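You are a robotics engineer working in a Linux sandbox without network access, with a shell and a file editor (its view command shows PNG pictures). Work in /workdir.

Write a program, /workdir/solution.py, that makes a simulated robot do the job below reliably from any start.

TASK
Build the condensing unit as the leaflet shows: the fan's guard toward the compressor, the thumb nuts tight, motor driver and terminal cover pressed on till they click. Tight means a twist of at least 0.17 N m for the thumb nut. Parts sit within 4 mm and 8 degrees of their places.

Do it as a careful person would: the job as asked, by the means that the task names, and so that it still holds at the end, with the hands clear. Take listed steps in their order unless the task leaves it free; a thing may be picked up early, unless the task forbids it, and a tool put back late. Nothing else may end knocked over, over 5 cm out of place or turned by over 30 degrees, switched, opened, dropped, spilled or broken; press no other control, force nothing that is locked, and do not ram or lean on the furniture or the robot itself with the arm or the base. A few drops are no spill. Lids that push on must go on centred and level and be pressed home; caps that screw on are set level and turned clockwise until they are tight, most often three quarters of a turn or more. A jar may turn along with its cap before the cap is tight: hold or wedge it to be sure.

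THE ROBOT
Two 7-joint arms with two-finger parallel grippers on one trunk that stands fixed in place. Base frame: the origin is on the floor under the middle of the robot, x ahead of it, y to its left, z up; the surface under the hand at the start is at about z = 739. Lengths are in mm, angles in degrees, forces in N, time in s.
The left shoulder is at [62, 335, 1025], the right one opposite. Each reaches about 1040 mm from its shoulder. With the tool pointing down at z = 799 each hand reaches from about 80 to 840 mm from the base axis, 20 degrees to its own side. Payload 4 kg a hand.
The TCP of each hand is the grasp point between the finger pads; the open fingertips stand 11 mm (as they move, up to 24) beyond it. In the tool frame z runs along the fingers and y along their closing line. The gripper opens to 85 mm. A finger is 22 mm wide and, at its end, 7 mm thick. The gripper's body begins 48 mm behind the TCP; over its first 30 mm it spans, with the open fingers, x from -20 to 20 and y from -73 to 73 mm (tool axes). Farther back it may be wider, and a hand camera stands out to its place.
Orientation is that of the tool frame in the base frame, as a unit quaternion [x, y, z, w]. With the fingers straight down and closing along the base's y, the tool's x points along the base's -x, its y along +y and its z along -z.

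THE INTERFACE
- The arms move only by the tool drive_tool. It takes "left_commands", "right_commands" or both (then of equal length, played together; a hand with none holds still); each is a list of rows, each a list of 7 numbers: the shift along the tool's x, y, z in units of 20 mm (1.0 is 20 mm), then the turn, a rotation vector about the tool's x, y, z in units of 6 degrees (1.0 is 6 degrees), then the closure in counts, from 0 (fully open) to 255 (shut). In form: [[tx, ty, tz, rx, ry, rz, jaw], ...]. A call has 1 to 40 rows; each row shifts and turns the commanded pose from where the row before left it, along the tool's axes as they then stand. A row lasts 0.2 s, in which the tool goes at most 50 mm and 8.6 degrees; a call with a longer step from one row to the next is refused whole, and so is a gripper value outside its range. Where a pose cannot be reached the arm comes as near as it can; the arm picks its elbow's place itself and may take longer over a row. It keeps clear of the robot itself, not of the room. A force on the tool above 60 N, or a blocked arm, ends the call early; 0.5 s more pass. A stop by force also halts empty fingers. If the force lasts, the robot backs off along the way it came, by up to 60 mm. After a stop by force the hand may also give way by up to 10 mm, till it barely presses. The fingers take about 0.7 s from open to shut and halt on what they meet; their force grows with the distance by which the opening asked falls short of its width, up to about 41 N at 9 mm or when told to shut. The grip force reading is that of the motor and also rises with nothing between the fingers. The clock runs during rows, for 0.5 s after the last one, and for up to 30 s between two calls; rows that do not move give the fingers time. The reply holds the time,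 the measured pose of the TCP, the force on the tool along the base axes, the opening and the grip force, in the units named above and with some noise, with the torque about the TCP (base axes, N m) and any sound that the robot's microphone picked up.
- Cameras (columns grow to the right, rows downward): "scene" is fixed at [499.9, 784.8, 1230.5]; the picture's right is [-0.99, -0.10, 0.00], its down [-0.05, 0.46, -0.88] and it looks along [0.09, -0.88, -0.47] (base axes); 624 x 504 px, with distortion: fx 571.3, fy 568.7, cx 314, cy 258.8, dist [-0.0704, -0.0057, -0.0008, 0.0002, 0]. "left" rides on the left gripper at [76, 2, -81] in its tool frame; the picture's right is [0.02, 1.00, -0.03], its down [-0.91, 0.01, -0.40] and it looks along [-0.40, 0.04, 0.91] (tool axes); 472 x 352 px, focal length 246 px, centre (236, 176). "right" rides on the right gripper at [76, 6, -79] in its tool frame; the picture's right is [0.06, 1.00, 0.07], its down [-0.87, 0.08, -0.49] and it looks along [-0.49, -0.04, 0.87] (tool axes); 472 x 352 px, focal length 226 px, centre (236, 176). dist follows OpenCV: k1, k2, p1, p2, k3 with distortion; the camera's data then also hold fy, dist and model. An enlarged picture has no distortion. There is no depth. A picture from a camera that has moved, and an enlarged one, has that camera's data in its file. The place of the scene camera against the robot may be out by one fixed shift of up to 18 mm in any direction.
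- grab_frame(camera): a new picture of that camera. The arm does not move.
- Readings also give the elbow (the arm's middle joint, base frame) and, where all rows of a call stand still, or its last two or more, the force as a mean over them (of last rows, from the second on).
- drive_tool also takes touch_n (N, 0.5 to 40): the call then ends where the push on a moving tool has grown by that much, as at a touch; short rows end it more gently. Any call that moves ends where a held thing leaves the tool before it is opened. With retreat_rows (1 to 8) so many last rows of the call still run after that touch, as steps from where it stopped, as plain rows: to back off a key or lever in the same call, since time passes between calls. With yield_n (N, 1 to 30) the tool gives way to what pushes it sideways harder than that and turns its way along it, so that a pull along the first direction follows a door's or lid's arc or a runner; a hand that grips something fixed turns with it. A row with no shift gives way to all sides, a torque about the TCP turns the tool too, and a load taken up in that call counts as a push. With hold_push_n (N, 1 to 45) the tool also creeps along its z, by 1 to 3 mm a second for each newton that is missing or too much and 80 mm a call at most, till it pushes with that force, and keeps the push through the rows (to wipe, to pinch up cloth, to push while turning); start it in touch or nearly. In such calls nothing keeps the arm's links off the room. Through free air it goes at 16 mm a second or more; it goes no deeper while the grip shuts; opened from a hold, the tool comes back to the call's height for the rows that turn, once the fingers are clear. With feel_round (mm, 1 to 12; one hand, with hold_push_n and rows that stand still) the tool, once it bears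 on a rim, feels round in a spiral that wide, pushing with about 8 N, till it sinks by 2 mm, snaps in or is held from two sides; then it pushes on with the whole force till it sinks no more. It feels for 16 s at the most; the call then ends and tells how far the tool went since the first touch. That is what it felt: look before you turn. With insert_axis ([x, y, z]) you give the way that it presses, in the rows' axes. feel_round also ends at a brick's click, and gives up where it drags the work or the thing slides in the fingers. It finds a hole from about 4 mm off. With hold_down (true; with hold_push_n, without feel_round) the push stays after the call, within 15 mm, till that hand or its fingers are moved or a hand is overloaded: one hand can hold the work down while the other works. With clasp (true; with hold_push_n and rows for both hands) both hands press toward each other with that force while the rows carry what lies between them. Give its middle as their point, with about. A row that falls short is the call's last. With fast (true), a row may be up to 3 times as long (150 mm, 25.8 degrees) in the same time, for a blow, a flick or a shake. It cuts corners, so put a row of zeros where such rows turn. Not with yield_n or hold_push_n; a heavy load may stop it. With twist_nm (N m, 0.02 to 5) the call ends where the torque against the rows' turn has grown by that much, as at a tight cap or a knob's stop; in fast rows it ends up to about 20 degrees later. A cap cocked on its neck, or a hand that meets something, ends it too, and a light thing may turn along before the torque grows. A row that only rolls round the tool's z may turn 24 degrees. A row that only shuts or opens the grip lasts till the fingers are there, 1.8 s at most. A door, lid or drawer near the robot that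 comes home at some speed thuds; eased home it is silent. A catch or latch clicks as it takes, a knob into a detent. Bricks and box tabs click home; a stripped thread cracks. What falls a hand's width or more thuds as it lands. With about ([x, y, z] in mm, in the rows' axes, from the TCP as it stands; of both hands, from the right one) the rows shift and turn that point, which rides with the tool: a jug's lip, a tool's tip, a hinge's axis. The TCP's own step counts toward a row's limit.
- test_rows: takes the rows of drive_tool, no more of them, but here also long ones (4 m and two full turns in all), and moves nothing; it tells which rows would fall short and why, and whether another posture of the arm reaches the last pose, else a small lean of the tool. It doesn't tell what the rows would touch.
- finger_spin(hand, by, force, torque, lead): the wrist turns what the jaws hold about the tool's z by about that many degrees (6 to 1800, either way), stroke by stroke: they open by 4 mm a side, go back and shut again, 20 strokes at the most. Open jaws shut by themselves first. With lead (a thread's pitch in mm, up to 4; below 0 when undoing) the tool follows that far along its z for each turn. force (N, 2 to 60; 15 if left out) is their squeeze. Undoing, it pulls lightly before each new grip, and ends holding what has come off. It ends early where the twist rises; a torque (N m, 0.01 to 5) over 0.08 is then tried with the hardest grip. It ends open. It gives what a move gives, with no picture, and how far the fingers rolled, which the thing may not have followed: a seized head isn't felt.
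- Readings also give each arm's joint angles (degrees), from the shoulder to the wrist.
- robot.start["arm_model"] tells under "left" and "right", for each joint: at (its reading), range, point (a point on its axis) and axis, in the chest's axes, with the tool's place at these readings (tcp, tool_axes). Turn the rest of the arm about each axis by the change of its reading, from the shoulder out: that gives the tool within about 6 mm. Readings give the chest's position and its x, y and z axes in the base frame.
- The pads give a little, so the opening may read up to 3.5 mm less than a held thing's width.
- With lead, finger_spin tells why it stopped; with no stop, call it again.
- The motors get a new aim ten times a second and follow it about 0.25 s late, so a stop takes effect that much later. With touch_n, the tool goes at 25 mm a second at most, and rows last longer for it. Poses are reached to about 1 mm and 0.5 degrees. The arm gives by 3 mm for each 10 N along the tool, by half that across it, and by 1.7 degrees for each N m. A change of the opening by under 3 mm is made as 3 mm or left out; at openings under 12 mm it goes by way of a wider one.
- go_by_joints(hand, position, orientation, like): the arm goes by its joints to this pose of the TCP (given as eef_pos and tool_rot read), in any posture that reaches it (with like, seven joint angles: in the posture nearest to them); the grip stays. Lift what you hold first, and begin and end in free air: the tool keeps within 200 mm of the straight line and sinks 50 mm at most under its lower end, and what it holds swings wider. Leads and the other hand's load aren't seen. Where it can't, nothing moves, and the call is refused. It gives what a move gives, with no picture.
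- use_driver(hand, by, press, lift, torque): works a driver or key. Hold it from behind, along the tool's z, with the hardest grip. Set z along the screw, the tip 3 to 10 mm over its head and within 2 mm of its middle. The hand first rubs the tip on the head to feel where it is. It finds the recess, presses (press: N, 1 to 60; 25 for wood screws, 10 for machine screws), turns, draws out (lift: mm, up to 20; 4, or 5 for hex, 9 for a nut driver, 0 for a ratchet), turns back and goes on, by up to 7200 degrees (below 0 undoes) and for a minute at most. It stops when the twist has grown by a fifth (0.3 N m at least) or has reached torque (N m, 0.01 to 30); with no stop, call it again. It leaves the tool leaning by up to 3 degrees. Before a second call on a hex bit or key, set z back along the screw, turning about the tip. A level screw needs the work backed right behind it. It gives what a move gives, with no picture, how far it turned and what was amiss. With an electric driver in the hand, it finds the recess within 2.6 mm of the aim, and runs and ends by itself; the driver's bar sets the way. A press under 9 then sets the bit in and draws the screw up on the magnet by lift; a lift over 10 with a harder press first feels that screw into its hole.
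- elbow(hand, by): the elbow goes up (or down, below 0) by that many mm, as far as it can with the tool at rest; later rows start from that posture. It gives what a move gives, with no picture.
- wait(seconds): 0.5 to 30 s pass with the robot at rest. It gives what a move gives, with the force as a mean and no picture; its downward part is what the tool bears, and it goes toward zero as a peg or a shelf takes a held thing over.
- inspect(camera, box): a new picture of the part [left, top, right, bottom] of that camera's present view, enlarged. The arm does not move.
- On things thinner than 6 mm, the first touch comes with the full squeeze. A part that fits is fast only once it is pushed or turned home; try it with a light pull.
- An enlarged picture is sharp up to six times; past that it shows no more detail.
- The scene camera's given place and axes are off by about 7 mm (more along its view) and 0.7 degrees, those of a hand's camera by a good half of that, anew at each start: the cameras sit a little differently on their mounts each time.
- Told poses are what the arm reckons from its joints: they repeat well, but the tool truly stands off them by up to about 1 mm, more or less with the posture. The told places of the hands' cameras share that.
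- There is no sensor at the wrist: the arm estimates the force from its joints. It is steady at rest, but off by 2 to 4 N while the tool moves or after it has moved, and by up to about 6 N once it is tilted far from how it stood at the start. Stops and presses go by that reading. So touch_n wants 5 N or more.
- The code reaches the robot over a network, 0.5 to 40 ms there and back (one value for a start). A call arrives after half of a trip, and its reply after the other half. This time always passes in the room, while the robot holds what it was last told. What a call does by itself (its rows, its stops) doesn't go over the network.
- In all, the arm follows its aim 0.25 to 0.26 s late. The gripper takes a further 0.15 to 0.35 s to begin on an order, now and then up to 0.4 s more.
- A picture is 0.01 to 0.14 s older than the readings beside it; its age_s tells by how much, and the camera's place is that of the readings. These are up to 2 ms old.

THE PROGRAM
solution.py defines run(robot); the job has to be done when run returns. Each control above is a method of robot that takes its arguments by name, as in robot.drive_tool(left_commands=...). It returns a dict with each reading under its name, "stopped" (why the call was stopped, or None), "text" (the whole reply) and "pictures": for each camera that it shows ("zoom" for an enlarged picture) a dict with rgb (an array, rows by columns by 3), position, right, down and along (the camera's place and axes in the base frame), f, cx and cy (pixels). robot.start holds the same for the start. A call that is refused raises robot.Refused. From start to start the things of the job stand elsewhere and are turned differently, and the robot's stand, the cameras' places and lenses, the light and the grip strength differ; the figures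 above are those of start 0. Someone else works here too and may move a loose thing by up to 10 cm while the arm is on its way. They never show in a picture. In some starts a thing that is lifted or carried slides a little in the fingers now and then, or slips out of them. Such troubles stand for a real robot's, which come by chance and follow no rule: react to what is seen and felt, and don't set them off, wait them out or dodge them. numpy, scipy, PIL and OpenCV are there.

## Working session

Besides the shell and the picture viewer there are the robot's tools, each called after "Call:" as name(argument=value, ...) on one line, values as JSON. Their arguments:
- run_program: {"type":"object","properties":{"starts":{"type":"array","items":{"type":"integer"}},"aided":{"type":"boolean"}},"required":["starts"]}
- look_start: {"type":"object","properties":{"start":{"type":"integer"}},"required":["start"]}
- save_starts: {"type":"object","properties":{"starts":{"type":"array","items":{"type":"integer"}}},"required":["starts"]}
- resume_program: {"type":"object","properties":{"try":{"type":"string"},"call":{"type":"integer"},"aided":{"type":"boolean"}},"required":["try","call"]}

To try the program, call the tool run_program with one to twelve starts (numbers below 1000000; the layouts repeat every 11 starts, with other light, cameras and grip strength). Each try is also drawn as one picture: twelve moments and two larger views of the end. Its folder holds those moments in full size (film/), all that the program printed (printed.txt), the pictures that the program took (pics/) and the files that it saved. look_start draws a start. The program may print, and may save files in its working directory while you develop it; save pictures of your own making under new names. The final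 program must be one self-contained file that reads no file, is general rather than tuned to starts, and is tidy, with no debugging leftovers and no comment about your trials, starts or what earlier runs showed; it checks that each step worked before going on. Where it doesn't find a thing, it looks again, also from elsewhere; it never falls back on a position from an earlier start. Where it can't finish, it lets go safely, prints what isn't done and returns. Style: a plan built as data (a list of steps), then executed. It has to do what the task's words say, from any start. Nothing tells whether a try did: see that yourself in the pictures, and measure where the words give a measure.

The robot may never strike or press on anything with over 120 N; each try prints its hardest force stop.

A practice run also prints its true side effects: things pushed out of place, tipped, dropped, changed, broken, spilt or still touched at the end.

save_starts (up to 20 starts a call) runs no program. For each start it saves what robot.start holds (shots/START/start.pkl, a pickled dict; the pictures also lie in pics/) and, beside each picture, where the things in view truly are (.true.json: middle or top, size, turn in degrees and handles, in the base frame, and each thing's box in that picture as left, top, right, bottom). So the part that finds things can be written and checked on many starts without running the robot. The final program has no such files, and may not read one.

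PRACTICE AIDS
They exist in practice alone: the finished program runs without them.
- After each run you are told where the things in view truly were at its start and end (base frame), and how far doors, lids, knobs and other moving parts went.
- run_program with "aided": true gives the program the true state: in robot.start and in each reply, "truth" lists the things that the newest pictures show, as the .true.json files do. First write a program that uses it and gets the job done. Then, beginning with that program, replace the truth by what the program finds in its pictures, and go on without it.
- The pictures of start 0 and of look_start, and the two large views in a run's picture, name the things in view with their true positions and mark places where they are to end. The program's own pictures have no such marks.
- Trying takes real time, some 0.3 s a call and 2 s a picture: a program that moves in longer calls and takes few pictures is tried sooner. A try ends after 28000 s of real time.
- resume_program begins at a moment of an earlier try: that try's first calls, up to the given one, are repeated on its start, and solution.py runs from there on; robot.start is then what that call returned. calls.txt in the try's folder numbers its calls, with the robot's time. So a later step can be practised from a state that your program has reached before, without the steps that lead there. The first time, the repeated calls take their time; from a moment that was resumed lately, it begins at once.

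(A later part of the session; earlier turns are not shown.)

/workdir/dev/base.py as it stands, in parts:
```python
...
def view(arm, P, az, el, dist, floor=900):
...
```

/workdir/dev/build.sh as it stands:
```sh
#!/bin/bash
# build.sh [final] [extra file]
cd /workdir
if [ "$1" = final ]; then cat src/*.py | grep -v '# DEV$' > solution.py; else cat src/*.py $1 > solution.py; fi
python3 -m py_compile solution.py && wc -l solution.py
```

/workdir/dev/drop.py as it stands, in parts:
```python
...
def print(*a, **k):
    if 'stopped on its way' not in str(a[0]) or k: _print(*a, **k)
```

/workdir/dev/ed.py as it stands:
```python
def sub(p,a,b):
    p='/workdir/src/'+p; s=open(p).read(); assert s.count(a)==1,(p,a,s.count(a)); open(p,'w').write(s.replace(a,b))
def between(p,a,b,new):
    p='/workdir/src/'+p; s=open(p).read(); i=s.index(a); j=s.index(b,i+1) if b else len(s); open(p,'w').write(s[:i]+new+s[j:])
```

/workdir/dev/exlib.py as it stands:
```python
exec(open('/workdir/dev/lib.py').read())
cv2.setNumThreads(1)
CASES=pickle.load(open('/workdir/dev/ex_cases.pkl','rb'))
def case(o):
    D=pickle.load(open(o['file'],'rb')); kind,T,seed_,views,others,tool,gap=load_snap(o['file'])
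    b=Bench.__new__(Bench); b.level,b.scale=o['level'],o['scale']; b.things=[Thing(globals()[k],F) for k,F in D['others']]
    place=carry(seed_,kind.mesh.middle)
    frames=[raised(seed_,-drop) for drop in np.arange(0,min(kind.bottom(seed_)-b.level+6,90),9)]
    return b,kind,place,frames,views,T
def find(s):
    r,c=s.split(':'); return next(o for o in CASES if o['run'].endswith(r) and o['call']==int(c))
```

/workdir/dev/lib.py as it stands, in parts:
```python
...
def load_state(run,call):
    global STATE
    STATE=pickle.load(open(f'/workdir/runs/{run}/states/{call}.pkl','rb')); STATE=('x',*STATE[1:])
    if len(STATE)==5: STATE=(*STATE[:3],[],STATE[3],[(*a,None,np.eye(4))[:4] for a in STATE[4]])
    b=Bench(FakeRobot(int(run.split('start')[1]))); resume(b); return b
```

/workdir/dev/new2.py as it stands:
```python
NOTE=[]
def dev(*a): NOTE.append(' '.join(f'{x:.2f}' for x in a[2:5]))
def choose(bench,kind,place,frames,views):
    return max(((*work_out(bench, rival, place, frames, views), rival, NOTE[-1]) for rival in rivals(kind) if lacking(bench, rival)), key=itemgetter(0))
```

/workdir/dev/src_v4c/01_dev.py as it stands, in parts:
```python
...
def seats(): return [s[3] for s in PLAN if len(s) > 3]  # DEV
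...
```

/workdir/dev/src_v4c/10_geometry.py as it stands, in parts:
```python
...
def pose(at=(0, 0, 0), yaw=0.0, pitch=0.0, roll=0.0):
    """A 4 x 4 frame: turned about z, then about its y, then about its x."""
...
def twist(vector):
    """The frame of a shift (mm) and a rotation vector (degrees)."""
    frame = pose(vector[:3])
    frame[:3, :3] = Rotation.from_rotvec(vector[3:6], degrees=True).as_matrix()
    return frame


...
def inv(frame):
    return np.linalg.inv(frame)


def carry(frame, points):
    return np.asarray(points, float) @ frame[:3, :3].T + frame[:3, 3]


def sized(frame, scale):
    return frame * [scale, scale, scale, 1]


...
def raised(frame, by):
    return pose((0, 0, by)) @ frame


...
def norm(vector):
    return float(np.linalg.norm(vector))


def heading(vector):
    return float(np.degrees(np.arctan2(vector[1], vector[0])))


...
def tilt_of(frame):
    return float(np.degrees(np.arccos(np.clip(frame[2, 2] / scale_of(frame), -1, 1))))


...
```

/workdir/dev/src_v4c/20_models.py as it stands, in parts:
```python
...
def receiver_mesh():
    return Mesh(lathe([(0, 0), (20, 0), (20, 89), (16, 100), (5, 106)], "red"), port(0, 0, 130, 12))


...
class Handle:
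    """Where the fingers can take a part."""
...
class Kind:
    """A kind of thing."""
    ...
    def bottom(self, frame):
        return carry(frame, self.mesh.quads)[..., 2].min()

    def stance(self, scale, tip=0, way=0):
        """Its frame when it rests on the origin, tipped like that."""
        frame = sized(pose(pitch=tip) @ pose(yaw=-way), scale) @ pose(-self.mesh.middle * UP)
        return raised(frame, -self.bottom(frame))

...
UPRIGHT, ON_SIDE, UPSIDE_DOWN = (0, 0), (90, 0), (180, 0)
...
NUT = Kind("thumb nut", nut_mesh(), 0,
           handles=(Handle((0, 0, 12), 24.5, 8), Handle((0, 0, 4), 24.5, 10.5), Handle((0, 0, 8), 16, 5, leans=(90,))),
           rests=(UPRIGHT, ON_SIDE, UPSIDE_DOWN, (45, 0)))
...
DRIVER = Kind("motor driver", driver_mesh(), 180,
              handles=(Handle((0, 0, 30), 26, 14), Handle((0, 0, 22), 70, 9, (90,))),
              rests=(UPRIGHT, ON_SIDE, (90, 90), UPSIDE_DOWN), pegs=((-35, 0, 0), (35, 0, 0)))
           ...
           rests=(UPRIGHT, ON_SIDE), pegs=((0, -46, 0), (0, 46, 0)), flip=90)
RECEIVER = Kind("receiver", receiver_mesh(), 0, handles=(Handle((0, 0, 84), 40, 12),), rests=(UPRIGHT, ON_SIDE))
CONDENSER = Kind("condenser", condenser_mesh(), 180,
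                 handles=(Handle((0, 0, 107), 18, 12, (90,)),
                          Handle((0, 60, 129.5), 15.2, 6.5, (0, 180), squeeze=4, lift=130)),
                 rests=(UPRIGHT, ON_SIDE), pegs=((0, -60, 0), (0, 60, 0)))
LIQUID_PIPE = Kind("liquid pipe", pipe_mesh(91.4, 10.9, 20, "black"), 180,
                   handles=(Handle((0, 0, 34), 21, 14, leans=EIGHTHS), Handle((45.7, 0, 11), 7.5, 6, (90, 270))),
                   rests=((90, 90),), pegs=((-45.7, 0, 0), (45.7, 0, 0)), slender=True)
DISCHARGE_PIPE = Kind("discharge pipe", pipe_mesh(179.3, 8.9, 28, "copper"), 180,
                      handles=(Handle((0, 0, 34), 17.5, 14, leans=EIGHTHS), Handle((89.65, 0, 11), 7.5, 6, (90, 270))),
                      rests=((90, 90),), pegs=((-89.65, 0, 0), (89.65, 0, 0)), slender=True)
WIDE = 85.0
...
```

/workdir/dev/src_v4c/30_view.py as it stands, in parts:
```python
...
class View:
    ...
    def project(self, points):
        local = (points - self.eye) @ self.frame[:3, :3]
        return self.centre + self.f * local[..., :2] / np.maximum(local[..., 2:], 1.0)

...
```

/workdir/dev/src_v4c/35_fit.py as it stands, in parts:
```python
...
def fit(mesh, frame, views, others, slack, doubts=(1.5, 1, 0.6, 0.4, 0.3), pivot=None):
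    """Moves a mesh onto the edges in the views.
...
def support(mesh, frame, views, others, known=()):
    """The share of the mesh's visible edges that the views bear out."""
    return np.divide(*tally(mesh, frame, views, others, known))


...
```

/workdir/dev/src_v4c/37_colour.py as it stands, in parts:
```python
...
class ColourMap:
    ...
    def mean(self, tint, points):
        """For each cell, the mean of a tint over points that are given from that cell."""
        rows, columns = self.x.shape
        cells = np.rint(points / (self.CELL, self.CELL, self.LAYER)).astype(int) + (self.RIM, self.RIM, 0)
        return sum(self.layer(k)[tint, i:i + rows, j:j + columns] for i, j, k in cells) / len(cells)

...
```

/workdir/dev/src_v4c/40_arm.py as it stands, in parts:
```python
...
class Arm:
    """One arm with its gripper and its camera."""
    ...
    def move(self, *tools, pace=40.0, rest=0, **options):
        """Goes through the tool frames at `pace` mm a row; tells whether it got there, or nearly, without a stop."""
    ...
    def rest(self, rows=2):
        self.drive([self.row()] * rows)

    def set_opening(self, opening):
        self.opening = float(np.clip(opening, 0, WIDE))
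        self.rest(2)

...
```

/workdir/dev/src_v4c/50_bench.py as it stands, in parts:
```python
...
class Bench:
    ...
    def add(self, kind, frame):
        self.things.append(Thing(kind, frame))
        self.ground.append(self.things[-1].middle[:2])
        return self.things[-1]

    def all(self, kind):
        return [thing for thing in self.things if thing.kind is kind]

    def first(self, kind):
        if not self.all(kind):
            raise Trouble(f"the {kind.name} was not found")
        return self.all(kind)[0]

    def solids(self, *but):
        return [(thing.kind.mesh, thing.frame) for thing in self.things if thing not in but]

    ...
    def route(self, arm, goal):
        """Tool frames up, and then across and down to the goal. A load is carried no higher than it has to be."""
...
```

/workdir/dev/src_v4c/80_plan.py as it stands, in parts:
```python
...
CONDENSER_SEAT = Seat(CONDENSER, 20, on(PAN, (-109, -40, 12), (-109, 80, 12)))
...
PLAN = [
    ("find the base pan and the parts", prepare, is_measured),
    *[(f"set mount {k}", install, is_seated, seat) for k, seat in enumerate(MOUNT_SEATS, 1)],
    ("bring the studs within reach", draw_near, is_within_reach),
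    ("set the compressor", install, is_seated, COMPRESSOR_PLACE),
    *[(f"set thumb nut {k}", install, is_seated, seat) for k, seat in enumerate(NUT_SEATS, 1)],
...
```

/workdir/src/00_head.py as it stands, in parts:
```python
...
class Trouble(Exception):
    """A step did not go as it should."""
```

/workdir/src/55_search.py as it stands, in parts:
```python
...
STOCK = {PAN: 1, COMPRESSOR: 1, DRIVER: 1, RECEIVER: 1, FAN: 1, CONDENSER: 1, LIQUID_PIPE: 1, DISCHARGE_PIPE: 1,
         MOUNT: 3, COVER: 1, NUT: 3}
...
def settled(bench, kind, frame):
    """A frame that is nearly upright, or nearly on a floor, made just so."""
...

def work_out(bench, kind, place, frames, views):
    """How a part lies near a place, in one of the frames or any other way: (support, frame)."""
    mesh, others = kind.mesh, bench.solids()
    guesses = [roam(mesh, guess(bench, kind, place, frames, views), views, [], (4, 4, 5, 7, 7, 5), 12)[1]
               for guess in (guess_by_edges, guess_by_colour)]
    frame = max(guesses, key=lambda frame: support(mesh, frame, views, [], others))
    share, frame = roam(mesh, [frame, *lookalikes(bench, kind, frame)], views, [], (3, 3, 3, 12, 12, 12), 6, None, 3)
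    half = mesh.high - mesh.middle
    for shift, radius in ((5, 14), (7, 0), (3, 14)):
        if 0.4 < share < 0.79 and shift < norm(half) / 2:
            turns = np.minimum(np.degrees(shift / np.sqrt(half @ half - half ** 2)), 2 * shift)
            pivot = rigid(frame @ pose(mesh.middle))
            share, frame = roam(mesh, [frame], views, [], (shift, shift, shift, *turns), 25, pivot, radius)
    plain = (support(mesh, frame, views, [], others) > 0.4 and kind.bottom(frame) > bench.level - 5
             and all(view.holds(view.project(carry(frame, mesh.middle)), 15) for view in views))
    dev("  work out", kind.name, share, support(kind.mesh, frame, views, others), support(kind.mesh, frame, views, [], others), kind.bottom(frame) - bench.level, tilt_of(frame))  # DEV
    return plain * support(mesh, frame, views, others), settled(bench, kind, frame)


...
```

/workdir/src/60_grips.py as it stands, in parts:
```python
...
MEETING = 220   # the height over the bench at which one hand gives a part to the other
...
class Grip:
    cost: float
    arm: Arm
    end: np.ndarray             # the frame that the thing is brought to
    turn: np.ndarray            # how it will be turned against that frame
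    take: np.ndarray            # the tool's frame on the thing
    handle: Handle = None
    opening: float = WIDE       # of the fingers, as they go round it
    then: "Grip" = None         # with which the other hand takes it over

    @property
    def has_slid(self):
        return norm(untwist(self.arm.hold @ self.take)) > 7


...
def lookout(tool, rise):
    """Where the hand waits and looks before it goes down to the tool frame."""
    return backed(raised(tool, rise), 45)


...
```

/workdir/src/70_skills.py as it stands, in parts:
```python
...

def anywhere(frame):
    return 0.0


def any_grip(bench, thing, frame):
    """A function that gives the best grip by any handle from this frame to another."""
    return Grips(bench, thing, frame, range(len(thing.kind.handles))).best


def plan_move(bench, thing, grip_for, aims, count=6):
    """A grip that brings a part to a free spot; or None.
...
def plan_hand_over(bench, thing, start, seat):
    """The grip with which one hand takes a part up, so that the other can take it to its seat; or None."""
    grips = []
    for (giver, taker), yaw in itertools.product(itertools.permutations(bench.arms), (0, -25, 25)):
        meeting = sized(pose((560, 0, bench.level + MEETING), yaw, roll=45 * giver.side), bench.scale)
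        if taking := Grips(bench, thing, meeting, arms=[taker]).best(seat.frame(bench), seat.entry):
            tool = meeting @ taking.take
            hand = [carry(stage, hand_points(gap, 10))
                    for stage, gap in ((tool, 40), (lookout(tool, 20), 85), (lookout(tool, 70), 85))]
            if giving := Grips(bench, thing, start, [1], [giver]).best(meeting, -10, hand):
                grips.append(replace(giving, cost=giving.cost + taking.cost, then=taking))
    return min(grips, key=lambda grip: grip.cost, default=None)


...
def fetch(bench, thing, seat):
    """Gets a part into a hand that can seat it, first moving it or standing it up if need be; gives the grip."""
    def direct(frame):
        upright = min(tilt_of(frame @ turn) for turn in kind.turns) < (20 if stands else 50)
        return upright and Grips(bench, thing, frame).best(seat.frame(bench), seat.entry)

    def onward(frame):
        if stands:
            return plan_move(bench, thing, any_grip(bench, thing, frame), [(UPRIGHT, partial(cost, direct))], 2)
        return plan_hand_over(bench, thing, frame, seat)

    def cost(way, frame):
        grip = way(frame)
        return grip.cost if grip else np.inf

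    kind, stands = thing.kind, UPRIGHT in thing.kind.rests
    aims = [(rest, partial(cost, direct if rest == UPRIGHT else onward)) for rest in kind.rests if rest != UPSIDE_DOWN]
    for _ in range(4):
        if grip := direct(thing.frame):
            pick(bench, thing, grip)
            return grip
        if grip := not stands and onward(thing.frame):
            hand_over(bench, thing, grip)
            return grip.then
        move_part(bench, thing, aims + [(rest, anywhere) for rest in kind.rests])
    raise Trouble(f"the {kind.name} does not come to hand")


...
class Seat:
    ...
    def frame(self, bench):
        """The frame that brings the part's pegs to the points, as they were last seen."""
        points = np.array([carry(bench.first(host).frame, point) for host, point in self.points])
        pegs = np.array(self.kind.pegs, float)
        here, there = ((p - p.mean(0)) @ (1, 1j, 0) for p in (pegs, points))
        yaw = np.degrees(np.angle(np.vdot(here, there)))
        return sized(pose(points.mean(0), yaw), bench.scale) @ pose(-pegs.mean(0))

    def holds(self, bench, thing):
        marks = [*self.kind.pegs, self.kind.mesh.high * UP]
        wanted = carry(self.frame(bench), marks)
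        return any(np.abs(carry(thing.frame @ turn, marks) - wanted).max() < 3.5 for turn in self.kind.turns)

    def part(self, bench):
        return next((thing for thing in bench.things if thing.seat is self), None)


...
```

```bash
cd /workdir && grep -E '>ok' dev/ex_last.txt | awk '{for(i=1;i<=NF;i++) if($i=="|"){ if($(i-1)<0.63) print}}' | cut -c1-120; python3 dev/ex2.py dev/new2.py 231:1244 235:377
```

```text
ok>ok 230:521 fan 0.87>0.90 tilt 12 bot 13 0.85 0.90 0.62 | ([0, 0, -1], 12, 25) 24s
far>ok 231:1223 discharge  0.00>0.81 tilt 31 bot 11 0.79 0.81 0.60 | ([-2, 0, 0], 31, 46) 19s
ok>ok 234:1003 receiver 0.87>0.87 tilt 0 bot 11 0.81 0.87 0.55 | ([0, 1, -1], 0, 1) 10s
miss>ok 235:345 thumb nut 0.00>0.77 tilt 63 bot 32 0.70 0.77 0.48 | ([0, 2, 0], 62, 11) 26s
miss>ok 235:362 thumb nut 0.00>0.82 tilt 64 bot 33 0.69 0.82 0.43 | ([0, 1, -1], 62, 4) 28s
ok>ok 236:598 terminal c 0.92>0.92 tilt 90 bot 12 0.72 0.92 0.57 | ([0, 1, 0], 90, 21) 17s
ok>ok 236:615 terminal c 0.89>0.89 tilt 91 bot 12 0.62 0.89 0.45 | ([0, 1, 0], 90, 1) 18s
ok>ok 237:785 fan 0.91>0.91 tilt 79 bot 12 0.87 0.91 0.60 | ([-1, 1, 1], 11, 18) 26s
ok>ok 238:961 receiver 0.89>0.91 tilt 17 bot 16 0.87 0.91 0.55 | ([-1, 1, 0], 17, 19) 13s
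ok>ok 239:371 thumb nut 0.86>0.89 tilt 90 bot 11 0.73 0.89 0.54 | ([0, 0, 0], 90, 1) 34s
2 [(('WRONG', 'WRONG'), 2)] mean s 26.12369978427887
WRONG>WRONG 231:1244 discharge  0.75>0.65 tilt 135 bot 7 0.71 0.65 0.55 | ([33, -52, 5], 4, None) 22s
WRONG>WRONG 235:377 thumb nut 0.85>0.70 tilt 167 bot 36 0.68 0.70 0.62 | ([1, 3, -11], 95, None) 30s
```

View /workdir/view/s.png

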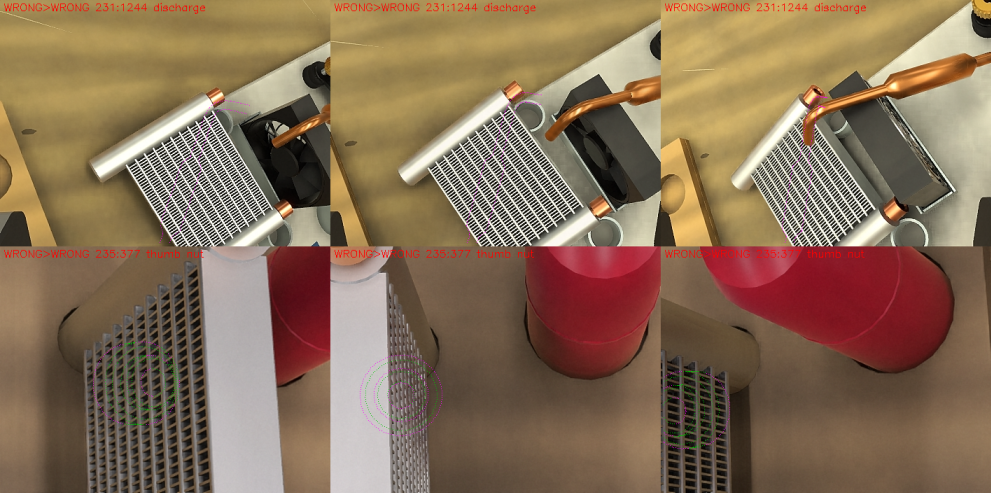

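```bash
cd /workdir && sed -n 1,135p src/37_colour.py
```

```text
# ---------------------------------------------------------------- searching by colour

TINTS = {"black": 0, "white": 1, "grey": 1, "red": 2, "blue": 3, "yellow": 4, "copper": 4, "wood": 5}


def ramp(values, low, high):
    return np.clip((values - low) / (high - low), 0, 1)


def covered(view, solids, colours=tuple(TINTS)):
    """The pixels that lie on or beside the solids' faces of these colours."""
    mask = np.zeros(view.rgb.shape[:2], np.uint8)
    for mesh, frame in solids:
        for quad in view.project(carry(frame, mesh.quads[np.isin(mesh.colours, colours)])):
            cv2.fillConvexPoly(mask, np.rint(quad).astype(np.int32), 1)
    return cv2.dilate(mask, np.ones((5, 5), np.uint8)) > 0


def tints(view, level):
    """How well each pixel fits each of the TINTS, judged against the wood of the bench; last, whether it counts."""
    rgb = cv2.GaussianBlur(view.rgb, (0, 0), 0.6)
    hue, saturation, value = cv2.split(cv2.cvtColor(rgb / 255, cv2.COLOR_RGB2HSV))
    free = ~covered(view, view.covers)
    chroma = saturation * value * (free & (hue < 75) & (saturation > 0.2) & (value > 0.35))
    wood = chroma > 0.5 * np.percentile(chroma, 95)
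    light, depth = (np.median(x[wood]) for x in (value, saturation)) if wood.mean() > 0.02 else (0.8, 0.4)
    black = ramp(value / light, 0.7, 0.5) * ramp(saturation * value / (depth * light), 0.5, 0.3)
    white = ramp(saturation / depth, 0.7, 0.45) * ramp(value / light, 0.5, 0.8)
    red = ramp(np.abs(wrap(hue)), 22, 14) * ramp(saturation, 0.5, 0.65) * (1 - black)
    blue = ramp(np.abs(hue - 225), 45, 30) * ramp(saturation, 0.15, 0.35)
    window = int(60 * view.f / (view.eye[2] - level)) | 1
    ratios = np.log((rgb + 20) / (cv2.medianBlur(view.rgb.astype(np.uint8), min(window, 199)) + 20.0))
    odd = ramp(np.maximum(np.ptp(ratios, axis=2), ratios.mean(2)), 0.1, 0.25) * (1 - np.maximum(black, blue))
    wood = ramp(saturation / depth, 0.35, 0.6) * (1 - np.max([black, red, blue], 0))
    return (np.dstack([black, white, red, blue, odd, wood * (1 - 0.4 * odd), free]) * free[..., None]).astype("f4")


class ColourMap:
    """The colours that several views show in layers over the bench, without the things that are known."""
    CELL, LAYER, RIM = 5.0, 10.0, 48

    def __init__(self, views, level, low, high):
        self.views, self.level, self.low = views, level, np.asarray(low, float)
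        self.x, self.y = np.meshgrid(*(np.arange(a, b, self.CELL) for a, b in zip(low, high)), indexing="ij")
        self.maps = [tints(view, level) for view in views]
        self.layers = {}

    def trim(self):
        """Drops the pixels that lie off the bench, which is the outline of the wide patches of wood."""
        wood = (self.mean(TINTS["wood"], np.zeros((1, 3))) > 0.5).astype(np.uint8)
        _, patches, stats, _ = cv2.connectedComponentsWithStats(cv2.erode(wood, np.ones((7, 7), np.uint8)))
        areas = np.r_[0, stats[1:, cv2.CC_STAT_AREA]]
        if areas.any():
            outline = cv2.convexHull(cv2.findNonZero((areas > areas.max() / 8)[patches].astype(np.uint8)))
            top = cv2.fillConvexPoly(np.zeros_like(wood), outline, 1)
            for view, maps in zip(self.views, self.maps):
                points = view.on_level(np.dstack(np.meshgrid(*map(np.arange, view.size))), self.level)
                cells = (points[..., 1::-1] - self.low[::-1]) / self.CELL
                maps *= cv2.remap(top, cells.astype("f4"), None, cv2.INTER_NEAREST)[..., None]
        self.layers = {}

    def near(self, places, radius):
        """The cells that lie near any of the places."""
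        return np.any([np.hypot(self.x - x, self.y - y) < radius for x, y, _ in places], axis=0)

    def blank(self, solids):
        """Lets the solids' own colours count as bare bench, though their white may be a part's too."""
        for view, maps in zip(self.views, self.maps):
            known = covered(view, solids)
            white = maps[known, TINTS["white"]]
            maps[known, TINTS["yellow"]] *= 1 - white
            for colour, tint in TINTS.items():
                maps[covered(view, solids, [colour]), tint] = 0
            maps[known, 5] = 0.8 * (maps[known, 6] - maps[known, :5].max(1))
            maps[known, TINTS["white"]] = np.maximum(maps[known, TINTS["white"]], 0.4 * white)
        self.layers = {}

    def layer(self, k):
        """Each tint as a mean over the views; wood, which shows that a place is empty, as their most."""
        if k not in self.layers:
            points = np.dstack([self.x, self.y, np.full_like(self.x, self.level + k * self.LAYER)])
            sums, wood = 0, 0
            for view, maps in zip(self.views, self.maps):
                seen = cv2.remap(maps, view.project(points).astype("f4"), None, cv2.INTER_LINEAR)
                sums = sums + seen * unit(view.eye - points)[..., 2:].astype("f4") ** 3
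                wood = np.maximum(wood, seen[..., 5])
            shares = np.dstack([sums[..., :5] / (sums[..., 6:] + 0.02), wood]).transpose(2, 0, 1)
            self.layers[k] = np.pad(shares, [(0, 0), (self.RIM, self.RIM), (self.RIM, self.RIM)])
        return self.layers[k]

    def mean(self, tint, points):
        """For each cell, the mean of a tint over points that are given from that cell."""
        rows, columns = self.x.shape
        cells = np.rint(points / (self.CELL, self.CELL, self.LAYER)).astype(int) + (self.RIM, self.RIM, 0)
        return sum(self.layer(k)[tint, i:i + rows, j:j + columns] for i, j, k in cells) / len(cells)

    @staticmethod
    def probes(mesh, stance):
        """What a part shows from above, as (tint, points, weight); last the wood round it."""
        points, faces = mesh.scatter(1500)
        eyes = carry(inv(stance), [(0, 0, 500), (250, 0, 500), (-250, 0, 500), (0, 250, 500), (0, -250, 500)])
        weights = sum(np.maximum(mesh.normals[faces] @ unit(eye), 0) * ~mesh.hides(eye, points) for eye in eyes)
        points, colours = carry(stance, points), np.array([TINTS[name] for name in mesh.colours[faces]])
        probes, steps = [], (np.arange(24) + 0.5) / 24
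        for tint in set(colours[weights > 0]):
            shares = np.cumsum(weights * (colours == tint)) / weights.sum()
            probes.append((tint, points[np.searchsorted(shares, steps * shares[-1])], shares[-1] ** 0.7))
        wider = (points[:, None, :2] + lathe([(9, 0)], "", sides=8)[0][0, :, :2]).reshape(-1, 2)
        hull = cv2.convexHull(wider.astype("f4"))[:, 0]
        hull = np.r_[hull, hull[:1]]
        along = np.r_[0, np.cumsum(np.linalg.norm(np.diff(hull, axis=0), axis=1))]
        rim = [np.interp(steps * along[-1], along, column) for column in hull.T]
        return probes + [(TINTS["wood"], np.c_[rim[0], rim[1], np.full(24, points[:, 2].mean())], 1.5)]

    def candidates(self, kind, stances, count, odds=1.0):
        """Gives the frames in which a part's colours fit best, one by one; the odds weigh the cells."""
        frames, best, choice = [], np.zeros(self.x.shape), np.zeros(self.x.shape, int)
        for stance in stances:
            probes = self.probes(kind.mesh, stance)
            radius = np.linalg.norm(probes[-1][1][:, :2], axis=1).max()
            for yaw in np.arange(0, kind.period_in(stance) or 1, np.clip(900 // radius, 6, 30)):
                score = np.prod([(0.1 + 0.9 * self.mean(tint, carry(pose(yaw=yaw), points))) ** np.float32(weight)
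                                 for tint, points, weight in probes], axis=0)
                choice[score > best], best = len(frames), np.maximum(best, score)
                frames.append(pose(yaw=yaw) @ stance)
        for _ in range(count):
            cell = np.unravel_index((best * odds).argmax(), best.shape)
            place = self.x[cell], self.y[cell], self.level
            dev("  colour", kind.name, np.array(place), best[cell], (best * odds)[cell])  # DEV
            best[self.near([place], max(norm(kind.mesh.high - kind.mesh.low) / 7, 20))] = 0
            yield pose(place) @ frames[choice[cell]]
```

```bash
cd /workdir && cat > dev/m3.py <<'E'
exec(open('/workdir/dev/exlib.py').read())
def dev(*a): pass
def gap(mesh,F,views,others):
    s=support(mesh,F,views,others); c=np.mean([support(mesh,pose(sh)@F,views,others) for sh in itertools.product((-3,3),(-3,3),[0])]); return round(s-c,2),round(s,2),round(c,2)
R=[]
for o in CASES:
    if o['res']=='ok':
        b,kind,place,frames,views,T=case(o); k=next(k for k in STOCK if o['t']['name'].endswith(k.name))
        F=fit(k.mesh,T,views,[],(2,2,2,2,2,2,0))
        R.append((*map(float,gap(k.mesh,F,views,b.solids())),o['run'][-3:],o['call'],k.name))
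print(len(R),*sorted(R)[:10],sep='\n')
for s,k in (('231:1244',DISCHARGE_PIPE),('235:377',NUT),('241:475',NUT)):
    b,kind,place,frames,views,T=case(find(s)); sh,F=work_out(b,k,place,frames,views); print(s,sh,gap(k.mesh,F,views,b.solids()),gap(k.mesh,T,views,b.solids()))
E
python3 dev/m3.py
```

```text
163
(0.31, 0.72, 0.41, '202', 243, 'thumb nut')
(0.32, 0.71, 0.39, '232', 666, 'thumb nut')
(0.34, 0.75, 0.4, '231', 436, 'thumb nut')
(0.34, 0.77, 0.43, '231', 1068, 'liquid pipe')
(0.38, 0.8, 0.43, '233', 1072, 'discharge pipe')
(0.4, 0.75, 0.34, '233', 856, 'receiver')
(0.41, 0.81, 0.4, '234', 587, 'thumb nut')
(0.42, 0.95, 0.53, '239', 1058, 'discharge pipe')
(0.44, 0.63, 0.19, '232', 277, 'mount')
(0.44, 0.74, 0.3, '240', 1803, 'thumb nut')
231:1244 0.6468460648148148 (np.float64(0.05), np.float64(0.65), np.float64(0.6)) (np.float64(0.08), np.float64(0.75), np.float64(0.67))
235:377 0.7014996097669752 (np.float64(0.11), np.float64(0.7), np.float64(0.6)) (np.float64(0.41), np.float64(0.82), np.float64(0.4))
241:475 0.5645638127195782 (np.float64(0.11), np.float64(0.43), np.float64(0.32)) (np.float64(0.26), np.float64(0.61), np.float64(0.35))
```

```bash
cd /workdir && cat > /tmp/e.py <<'E'
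exec(open('/workdir/dev/ed.py').read())
sub('55_search.py','def work_out(','''def credible(bench, kind, frame, views):
    """Whether a fit lies on the bench and in view, and owes its support neither to known things nor to a pattern."""
    mesh, others = kind.mesh, bench.solids()
    chance = np.mean([support(mesh, pose((x, y, 0)) @ frame, views, others) for x in (-3, 3) for y in (-3, 3)])
    return (support(mesh, frame, views, others) > chance + 0.2 and support(mesh, frame, views, [], others) > 0.4
            and kind.bottom(frame) > bench.level - 5
            and all(view.holds(view.project(carry(frame, mesh.middle)), 15) for view in views))


def work_out(''')
between('55_search.py','    plain = (support','    dev("  work out"','')
sub('55_search.py','return plain * support','return credible(bench, kind, frame, views) * support')
E
python3 /tmp/e.py; cat > dev/m4.py <<'E'
exec(open('/workdir/dev/lib.py').read())
class Stop(Exception): pass
def pick(bench,thing,grip): print('  PICK',grip.note,round(grip.cost,1),grip.handle.at,grip.end[:3,3],round(tilt_of(grip.end)),'then' if grip.then else ''); raise Stop(grip)
def trial(run,call,kind):
    b=load_state(run,call); seat=next(s for s in seats() if s.kind is kind and not s.part(b))
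    t=max([t for t in b.all(kind) if not t.seat],key=lambda t:tilt_of(t.frame)); t.frame=settled(b,kind,t.frame)
    print(run,call,kind.name,t.middle,round(tilt_of(t.frame)),round(kind.bottom(t.frame)-b.level,1))
    for _ in range(4):
        try: fetch(b,t,seat)
        except Stop as s:
            g=s.args[0]
            if g.then or norm(g.end-seat.frame(b))<1: break
            t.frame=g.end@g.turn@twist(np.random.normal(0,.5,6))
        except Trouble as e: print('  ',e); break
if __name__=='__main__':
  for a in sys.argv[1:]:
    r,c,k=a.split(':'); trial(('041_start'+r) if len(r)<4 else r,int(c),globals()[k])
E
ls runs/041_start233/states runs/041_start241/states runs/041_start237/states runs/041_start231/states| sort -n | tr '\n' ' ' | cut -c1-10; python3 dev/m4.py 234:587:NUT 234:646:NUT 233:1075:DISCHARGE_PIPE 241:756:RECEIVER 231:932:CONDENSER
```

```text
   runs/04
041_start234 587 thumb nut [650.01  41.61 765.09] 179 11.1
[0] plan move 1.62 (array([600.  , -92.57, 757.58]), 90)
  PICK ('left', 16, -41, 48, 0.0, 12.2, 4.3) 32.5 (0, 0, 4) [600.   -92.57 757.58] 90 
[0] plan move 0.24 (array([ 600. , -100. ,  746.3]), 0)
  PICK ('right', 0, 48, -42, 0.0, 4.6, 2.7) 7.3 (0, 0, 12) [ 600.  -100.   746.3] 0 
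  PICK ('left', 0, 1, 0, 0.0, 0.1, 0.3) 0.4 (0, 0, 12) [628.98  92.78 782.97] 0 
041_start234 646 thumb nut [601.17 -99.25 757.57] 90 0.0
[0] plan move 0.32 (array([ 600. , -100. ,  746.3]), 0)
  PICK ('right', 20, -24, 66, 0.0, 14.4, 5.8) 40.2 (0, 0, 12) [ 600.  -100.   746.3] 0 
  PICK ('left', 0, 1, 0, 0.0, 0.0, 0.3) 0.3 (0, 0, 12) [628.98  92.78 782.97] 0 
041_start233 1075 discharge pipe [670.8  262.54 759.52] 88 14.7Traceback (most recent call last):
  File "/workdir/dev/m4.py", line 17, in <module>
    r,c,k=a.split(':'); trial(('041_start'+r) if len(r)<4 else r,int(c),globals()[k])
                        ~~~~~^^^^^^^^^^^^^^^^^^^^^^^^^^^^^^^^^^^^^^^^^^^^^^^^^^^^^^^^
  File "/workdir/dev/m4.py", line 9, in trial
    try: fetch(b,t,seat)
         ~~~~~^^^^^^^^^^
  File "/workdir/src/70_skills.py", line 191, in fetch
    hand_over(bench, thing, grip)
    ~~~~~~~~~^^^^^^^^^^^^^^^^^^^^
  File "/workdir/src/70_skills.py", line 155, in hand_over
    pick(bench, thing, giving)
    ~~~~^^^^^^^^^^^^^^^^^^^^^^
  File "/workdir/dev/m4.py", line 3, in pick
    def pick(bench,thing,grip): print('  PICK',grip.note,round(grip.cost,1),grip.handle.at,grip.end[:3,3],round(tilt_of(grip.end)),'then' if grip.then else ''); raise Stop(grip)
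                                               ^^^^^^^^^
AttributeError: 'Grip' object has no attribute 'note'
```

```bash
cd /workdir && cat > /tmp/e.py <<'E'
exec(open('/workdir/dev/ed.py').read())
sub('60_grips.py','''takes it over
''','''takes it over
    note: tuple = None  # DEV
''')
E
python3 /tmp/e.py; python3 dev/m4.py 233:1075:DISCHARGE_PIPE 241:756:RECEIVER 231:932:CONDENSER; for r in 231 237 241; do echo $r; python3 dev/tr.py 041_start$r 700 1200 | grep -i "condenser" | awk '{k=$0; sub(/^[0-9]+ [a-z_]+ /,"",k); if(k!=p) print; p=k}' | tail -8 | cut -c1-120; done; for r in 233 239 241; do echo $r; python3 dev/tr.py 041_start$r 500 1200 | grep -i " fan" | tail -2 | cut -c1-120; done; for r in 232 241; do echo $r; python3 dev/tr.py 041_start$r 500 1400 | grep -i "receiver" | tail -5 | cut -c1-120; done
```

```text
041_start233 1075 discharge pipe [670.8  262.54 759.52] 88 14.7
  PICK ('left', 1, -2, -45, 0.0, 0.5, 0.5) 3.4 (89.65, 0, 11) [560.     0.   956.63] 45 then
041_start241 756 receiver [848.72 226.79 777.95] 91 15.9
[0] plan move 0.51 None
   the hands can't move the receiver as it lies
231
893 drive_tool finned condenser [690.0, 256.0, 830.0] yaw 88.0 tilt 0 [21.0, 134.0, 122.0] [769.0, 891.0]
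895 drive_tool finned condenser [673.0, 130.0, 758.0] yaw -110.0 tilt 94 [21.0, 134.0, 122.0] [737.0, 778.0]
938 drive_tool finned condenser [696.0, 106.0, 829.0] yaw 130.0 tilt 31 [21.0, 134.0, 122.0] [760.0, 898.0]
941 drive_tool finned condenser [638.0, 50.0, 768.0] yaw 91.0 tilt 77 [21.0, 134.0, 122.0] [739.0, 798.0]
981 drive_tool finned condenser [669.0, 41.0, 770.0] yaw 95.0 tilt 69 [21.0, 134.0, 122.0] [738.0, 801.0]
1014 drive_tool finned condenser [678.0, 54.0, 766.0] yaw 99.0 tilt 73 [21.0, 134.0, 122.0] [738.0, 793.0]
237
902 drive_tool finned condenser [712.0, 325.0, 838.0] yaw 86.0 tilt 0 [22.0, 142.0, 130.0] [773.0, 903.0]
904 drive_tool finned condenser [706.0, 224.0, 795.0] yaw -35.0 tilt 90 [22.0, 142.0, 130.0] [774.0, 816.0]
905 drive_tool finned condenser [705.0, 226.0, 781.0] yaw -67.0 tilt 98 [22.0, 142.0, 130.0] [736.0, 826.0]
241
233
747 drive_tool guarded fan [796.0, 195.0, 760.0] yaw -86.0 tilt 75 [25.0, 90.0, 90.0] [735.0, 784.0]
748 drive_tool guarded fan [799.0, 199.0, 756.0] yaw -6.0 tilt 89 [25.0, 90.0, 90.0] [735.0, 776.0]
239
690 drive_tool guarded fan [792.0, 213.0, 802.0] yaw -94.0 tilt 0 [24.0, 87.0, 87.0] [759.0, 846.0]
692 drive_tool guarded fan [692.0, 25.0, 766.0] yaw 67.0 tilt 101 [24.0, 87.0, 87.0] [745.0, 788.0]
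241
232
983 drive_tool small receiver [595.0, 312.0, 800.0] yaw 26.0 tilt 179 [40.0, 40.0, 130.0] [734.0, 865.0]
984 inspect small receiver [596.0, 313.0, 800.0] yaw 26.0 tilt 180 [40.0, 40.0, 130.0] [734.0, 865.0]
1013 drive_tool small receiver [596.0, 313.0, 825.0] yaw 26.0 tilt 180 [40.0, 40.0, 130.0] [759.0, 890.0]
1016 drive_tool small receiver [580.0, 319.0, 800.0] yaw 22.0 tilt 180 [40.0, 40.0, 130.0] [734.0, 865.0]
1017 drive_tool small receiver [580.0, 320.0, 800.0] yaw 22.0 tilt 180 [40.0, 40.0, 130.0] [734.0, 865.0]
241Traceback (most recent call last):
  File "/workdir/dev/m4.py", line 17, in <module>
    r,c,k=a.split(':'); trial(('041_start'+r) if len(r)<4 else r,int(c),globals()[k])
                        ~~~~~^^^^^^^^^^^^^^^^^^^^^^^^^^^^^^^^^^^^^^^^^^^^^^^^^^^^^^^^
  File "/workdir/dev/m4.py", line 5, in trial
    b=load_state(run,call); seat=next(s for s in seats() if s.kind is kind and not s.part(b))
  File "<string>", line 65, in load_state
FileNotFoundError: [Errno 2] No such file or directory: '/workdir/runs/041_start231/states/932.pkl'
```

```bash
cd /workdir && cat > /tmp/e.py <<'E'
exec(open('/workdir/dev/ed.py').read())
sub('20_models.py','''RECEIVER = Kind("receiver", receiver_mesh(), 0, handles=(Handle((0, 0, 84), 40, 12),), rests=(UPRIGHT, ON_SIDE))
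''','''RECEIVER = Kind("receiver", receiver_mesh(), 0,
                handles=(Handle((0, 0, 84), 40, 12), Handle((0, 0, 124), 15.2, 10, lift=120)),
                rests=(UPRIGHT, ON_SIDE))
''')
sub('20_models.py','''                 handles=(Handle((0, 0, 107), 18, 12, (90,)),
                          Handle((0, 60, 129.5), 15.2, 6.5, (0, 180), squeeze=4, lift=130)),
''','''                 handles=(Handle((0, 0, 107), 18, 12, (90,)), Handle((0, 60, 9), 22, 7.5, (0, 180))),
''')
sub('70_skills.py','''def anywhere(frame):''','''PASSED = {LIQUID_PIPE: 0, DISCHARGE_PIPE: 0, CONDENSER: 90}     # righted from hand to hand, held out at this turn


def anywhere(frame):''')
sub('70_skills.py','''        meeting = sized(pose((560, 0, bench.level + MEETING), yaw, roll=45 * giver.side), bench.scale)
''','''        meeting = pose((560, 0, bench.level + MEETING), yaw, roll=45 * giver.side) @ held_out
''')
sub('70_skills.py','''    grips = []
    for (giver''','''    grips, held_out = [], sized(pose(yaw=PASSED[thing.kind]), bench.scale) @ pose(-thing.kind.mesh.middle)
    for (giver''')
sub('70_skills.py','< (20 if stands else 50)','< (50 if kind in PASSED else 20)')
sub('70_skills.py','''        if stands:
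            return plan_move(bench, thing, any_grip(bench, thing, frame), [(UPRIGHT, partial(cost, direct))], 2)
        return plan_hand_over(bench, thing, frame, seat)
''','''        if kind in PASSED:
            return plan_hand_over(bench, thing, frame, seat)
        return plan_move(bench, thing, any_grip(bench, thing, frame), [(UPRIGHT, partial(cost, direct))], 2)
''')
sub('70_skills.py','    kind, stands = thing.kind, UPRIGHT in thing.kind.rests\n','    kind = thing.kind\n')
sub('70_skills.py','grip := not stands and onward','grip := kind in PASSED and onward')
E
python3 /tmp/e.py; grep -E "^\[[0-9]+\] == set the condenser" runs/041_start{231,237,241}/dev.txt | cut -c15-; 
```

```text
231/dev.txt:[884] == set the condenser 5171
231/dev.txt:[929] == set the condenser 5527
231/dev.txt:[970] == set the condenser 5978
231/dev.txt:[996] == set the condenser 6164
237/dev.txt:[895] == set the condenser 5078
237/dev.txt:[1033] == set the condenser 6979
237/dev.txt:[1153] == set the condenser 8277
237/dev.txt:[1273] == set the condenser 9622
241/dev.txt:[762] == set the condenser 4483
241/dev.txt:[910] == set the condenser 6692
241/dev.txt:[1043] == set the condenser 8305
241/dev.txt:[1185] == set the condenser 10169
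```

```bash
cd /workdir && cat > /tmp/e.py <<'E'
exec(open('/workdir/dev/ed.py').read())
sub('70_skills.py',' @ pose(-thing.kind.mesh.middle)\n    for (giver','\n    for (giver')
E
python3 /tmp/e.py; python3 dev/m4.py 233:1075:DISCHARGE_PIPE 241:756:RECEIVER 231:929:CONDENSER 231:970:CONDENSER 231:996:CONDENSER; cat > dev/m5.py <<'E'
__name__='x'
exec(open('/workdir/dev/m4.py').read())
def dev(*a): pass
b=load_state('041_start231',929); t=b.first(CONDENSER)
for yaw in range(0,360,45):
    t.frame=pose((520,-330,b.level),yaw)@CONDENSER.stance(b.scale,*ON_SIDE); t0=time.time()
    g=plan_hand_over(b,t,t.frame,CONDENSER_SEAT); print(yaw,g and (round(g.cost,1),g.note,g.then.note),round(time.time()-t0,1))
E
python3 dev/m5.py
```

```text
041_start233 1075 discharge pipe [670.8  262.54 759.52] 88 14.7
  PICK ('left', 1, -2, -45, 0.0, 0.5, 0.5) 3.4 (89.65, 0, 11) [560.     0.   956.63] 45 then
041_start241 756 receiver [848.72 226.79 777.95] 91 15.9
[0] plan move 2.36 (array([620.  , 108.79, 761.75]), 90)
  PICK ('left', 1, 33, 18, 0.0, 4.7, 1.6) 7.4 (0, 0, 124) [620.   108.79 761.75] 90 
[0] plan move 0.14 (array([620.  ,  40.  , 740.58]), 0)
  PICK ('right', 0, 18, -72, 0.0, 1.6, 4.5) 6.2 (0, 0, 84) [620.    40.   740.58] 0 
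  PICK ('right', 0, 0, 0, 0.0, 0.0, 0.0) 0.0 (0, 0, 84) [ 684.3  -103.77  753.28] 0 
041_start231 929 condenser [672.71 129.73 757.25] 94 0.0
  PICK ('left', 1, -16, 33, 0.0, 8.3, 0.3) 18.0 (0, 60, 9) [560.     0.   958.92] 45 then
041_start231 970 condenser [638.04  49.66 768.94] 76 0.0
  PICK ('left', 1, 6, 33, 0.0, 0.8, 0.3) 10.4 (0, 60, 9) [560.     0.   958.92] 45 then
041_start231 996 condenser [669.17  40.36 771.57] 68 0.0
  PICK ('left', 1, 4, 27, 0.0, 0.6, 0.3) 10.2 (0, 60, 9) [560.     0.   958.92] 45 thenTraceback (most recent call last):
  File "/workdir/dev/m5.py", line 2, in <module>
    exec(open('/workdir/dev/m4.py').read())
    ~~~~^^^^^^^^^^^^^^^^^^^^^^^^^^^^^^^^^^^
  File "<string>", line 1, in <module>
  File "<string>", line 2, in <module>
  File "/workdir/src/60_grips.py", line 10, in <module>
    @dataclass
     ^^^^^^^^^
    return wrap(cls)
    return _process_class(cls, init, repr, eq, order, unsafe_hash,
                          frozen, match_args, kw_only, slots,
                          weakref_slot)
    and _is_type(type, cls, dataclasses, dataclasses.KW_ONLY,
        ~~~~~~~~^^^^^^^^^^^^^^^^^^^^^^^^^^^^^^^^^^^^^^^^^^^^^
                 _is_kw_only))):
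                 ^^^^^^^^^^^^
    ns = sys.modules.get(cls.__module__).__dict__
         ^^^^^^^^^^^^^^^^^^^^^^^^^^^^^^^^^^^^^^^^
AttributeError: 'NoneType' object has no attribute '__dict__'. Did you mean: '__dir__'?
```

```bash
cd /workdir && cat > dev/topple.py <<'E'
TOPPLED = set()
def topple(bench, seat):
    TOPPLED.add(seat)
    thing = [t for t in bench.all(seat.kind) if not t.seat][0]; start = thing.frame
    grip = fetch(bench, thing, seat); arm = grip.arm
    rng = np.random.default_rng(int(abs(arm.mount[0, 3]) * 1e4) + len(TOPPLED))
    up, onward = bench.route(arm, lookout(seat.frame(bench) @ grip.turn @ inv(arm.hold), seat.entry + 8))
    arm.move(*up, *onward[:int(rng.uniform(.25, .7) * len(onward))], pace=30, rest=2)
    p = pose(arm.tool[:3, 3], heading(thing.frame[:, 0]) + 90 * (thing.kind.slender or thing.kind is DRIVER))
    arm.move(raised(p @ pose(pitch=rng.choice([-25, 25])) @ inv(p) @ arm.tool, 10), rest=2)
    arm.set_opening(WIDE); arm.rest(4)
    dev('INJECTED DROP', thing.kind.name, thing.middle)
    raise Trouble('toppled')
def is_toppled(bench, seat): return seat in TOPPLED
ALL = PLAN
def seats(): return [s[3] for s in ALL if len(s) > 3]
def plan_of(*names):
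    out = [ALL[0]]
    for n in names:
        s = next(s for s in ALL if s[0].startswith('set') and s[0].endswith(n.strip('!')))
        out += [('topple ' + n, topple, is_toppled, s[3])] * n.endswith('!') + [s]
    return out
_look = Arm.look
def look(self, *a, **k):
    if time.time() - T0 > CAP: raise SystemExit('time cap')
    return _look(self, *a, **k)
Arm.look = look
ATTEMPTS, CAP = 3, 1300
E
echo "PLAN = plan_of('condenser!', 'receiver!', 'liquid pipe!')" > dev/p1.py; dev/build.sh "dev/topple.py dev/p1.py"
```

```text
2320 solution.py
```

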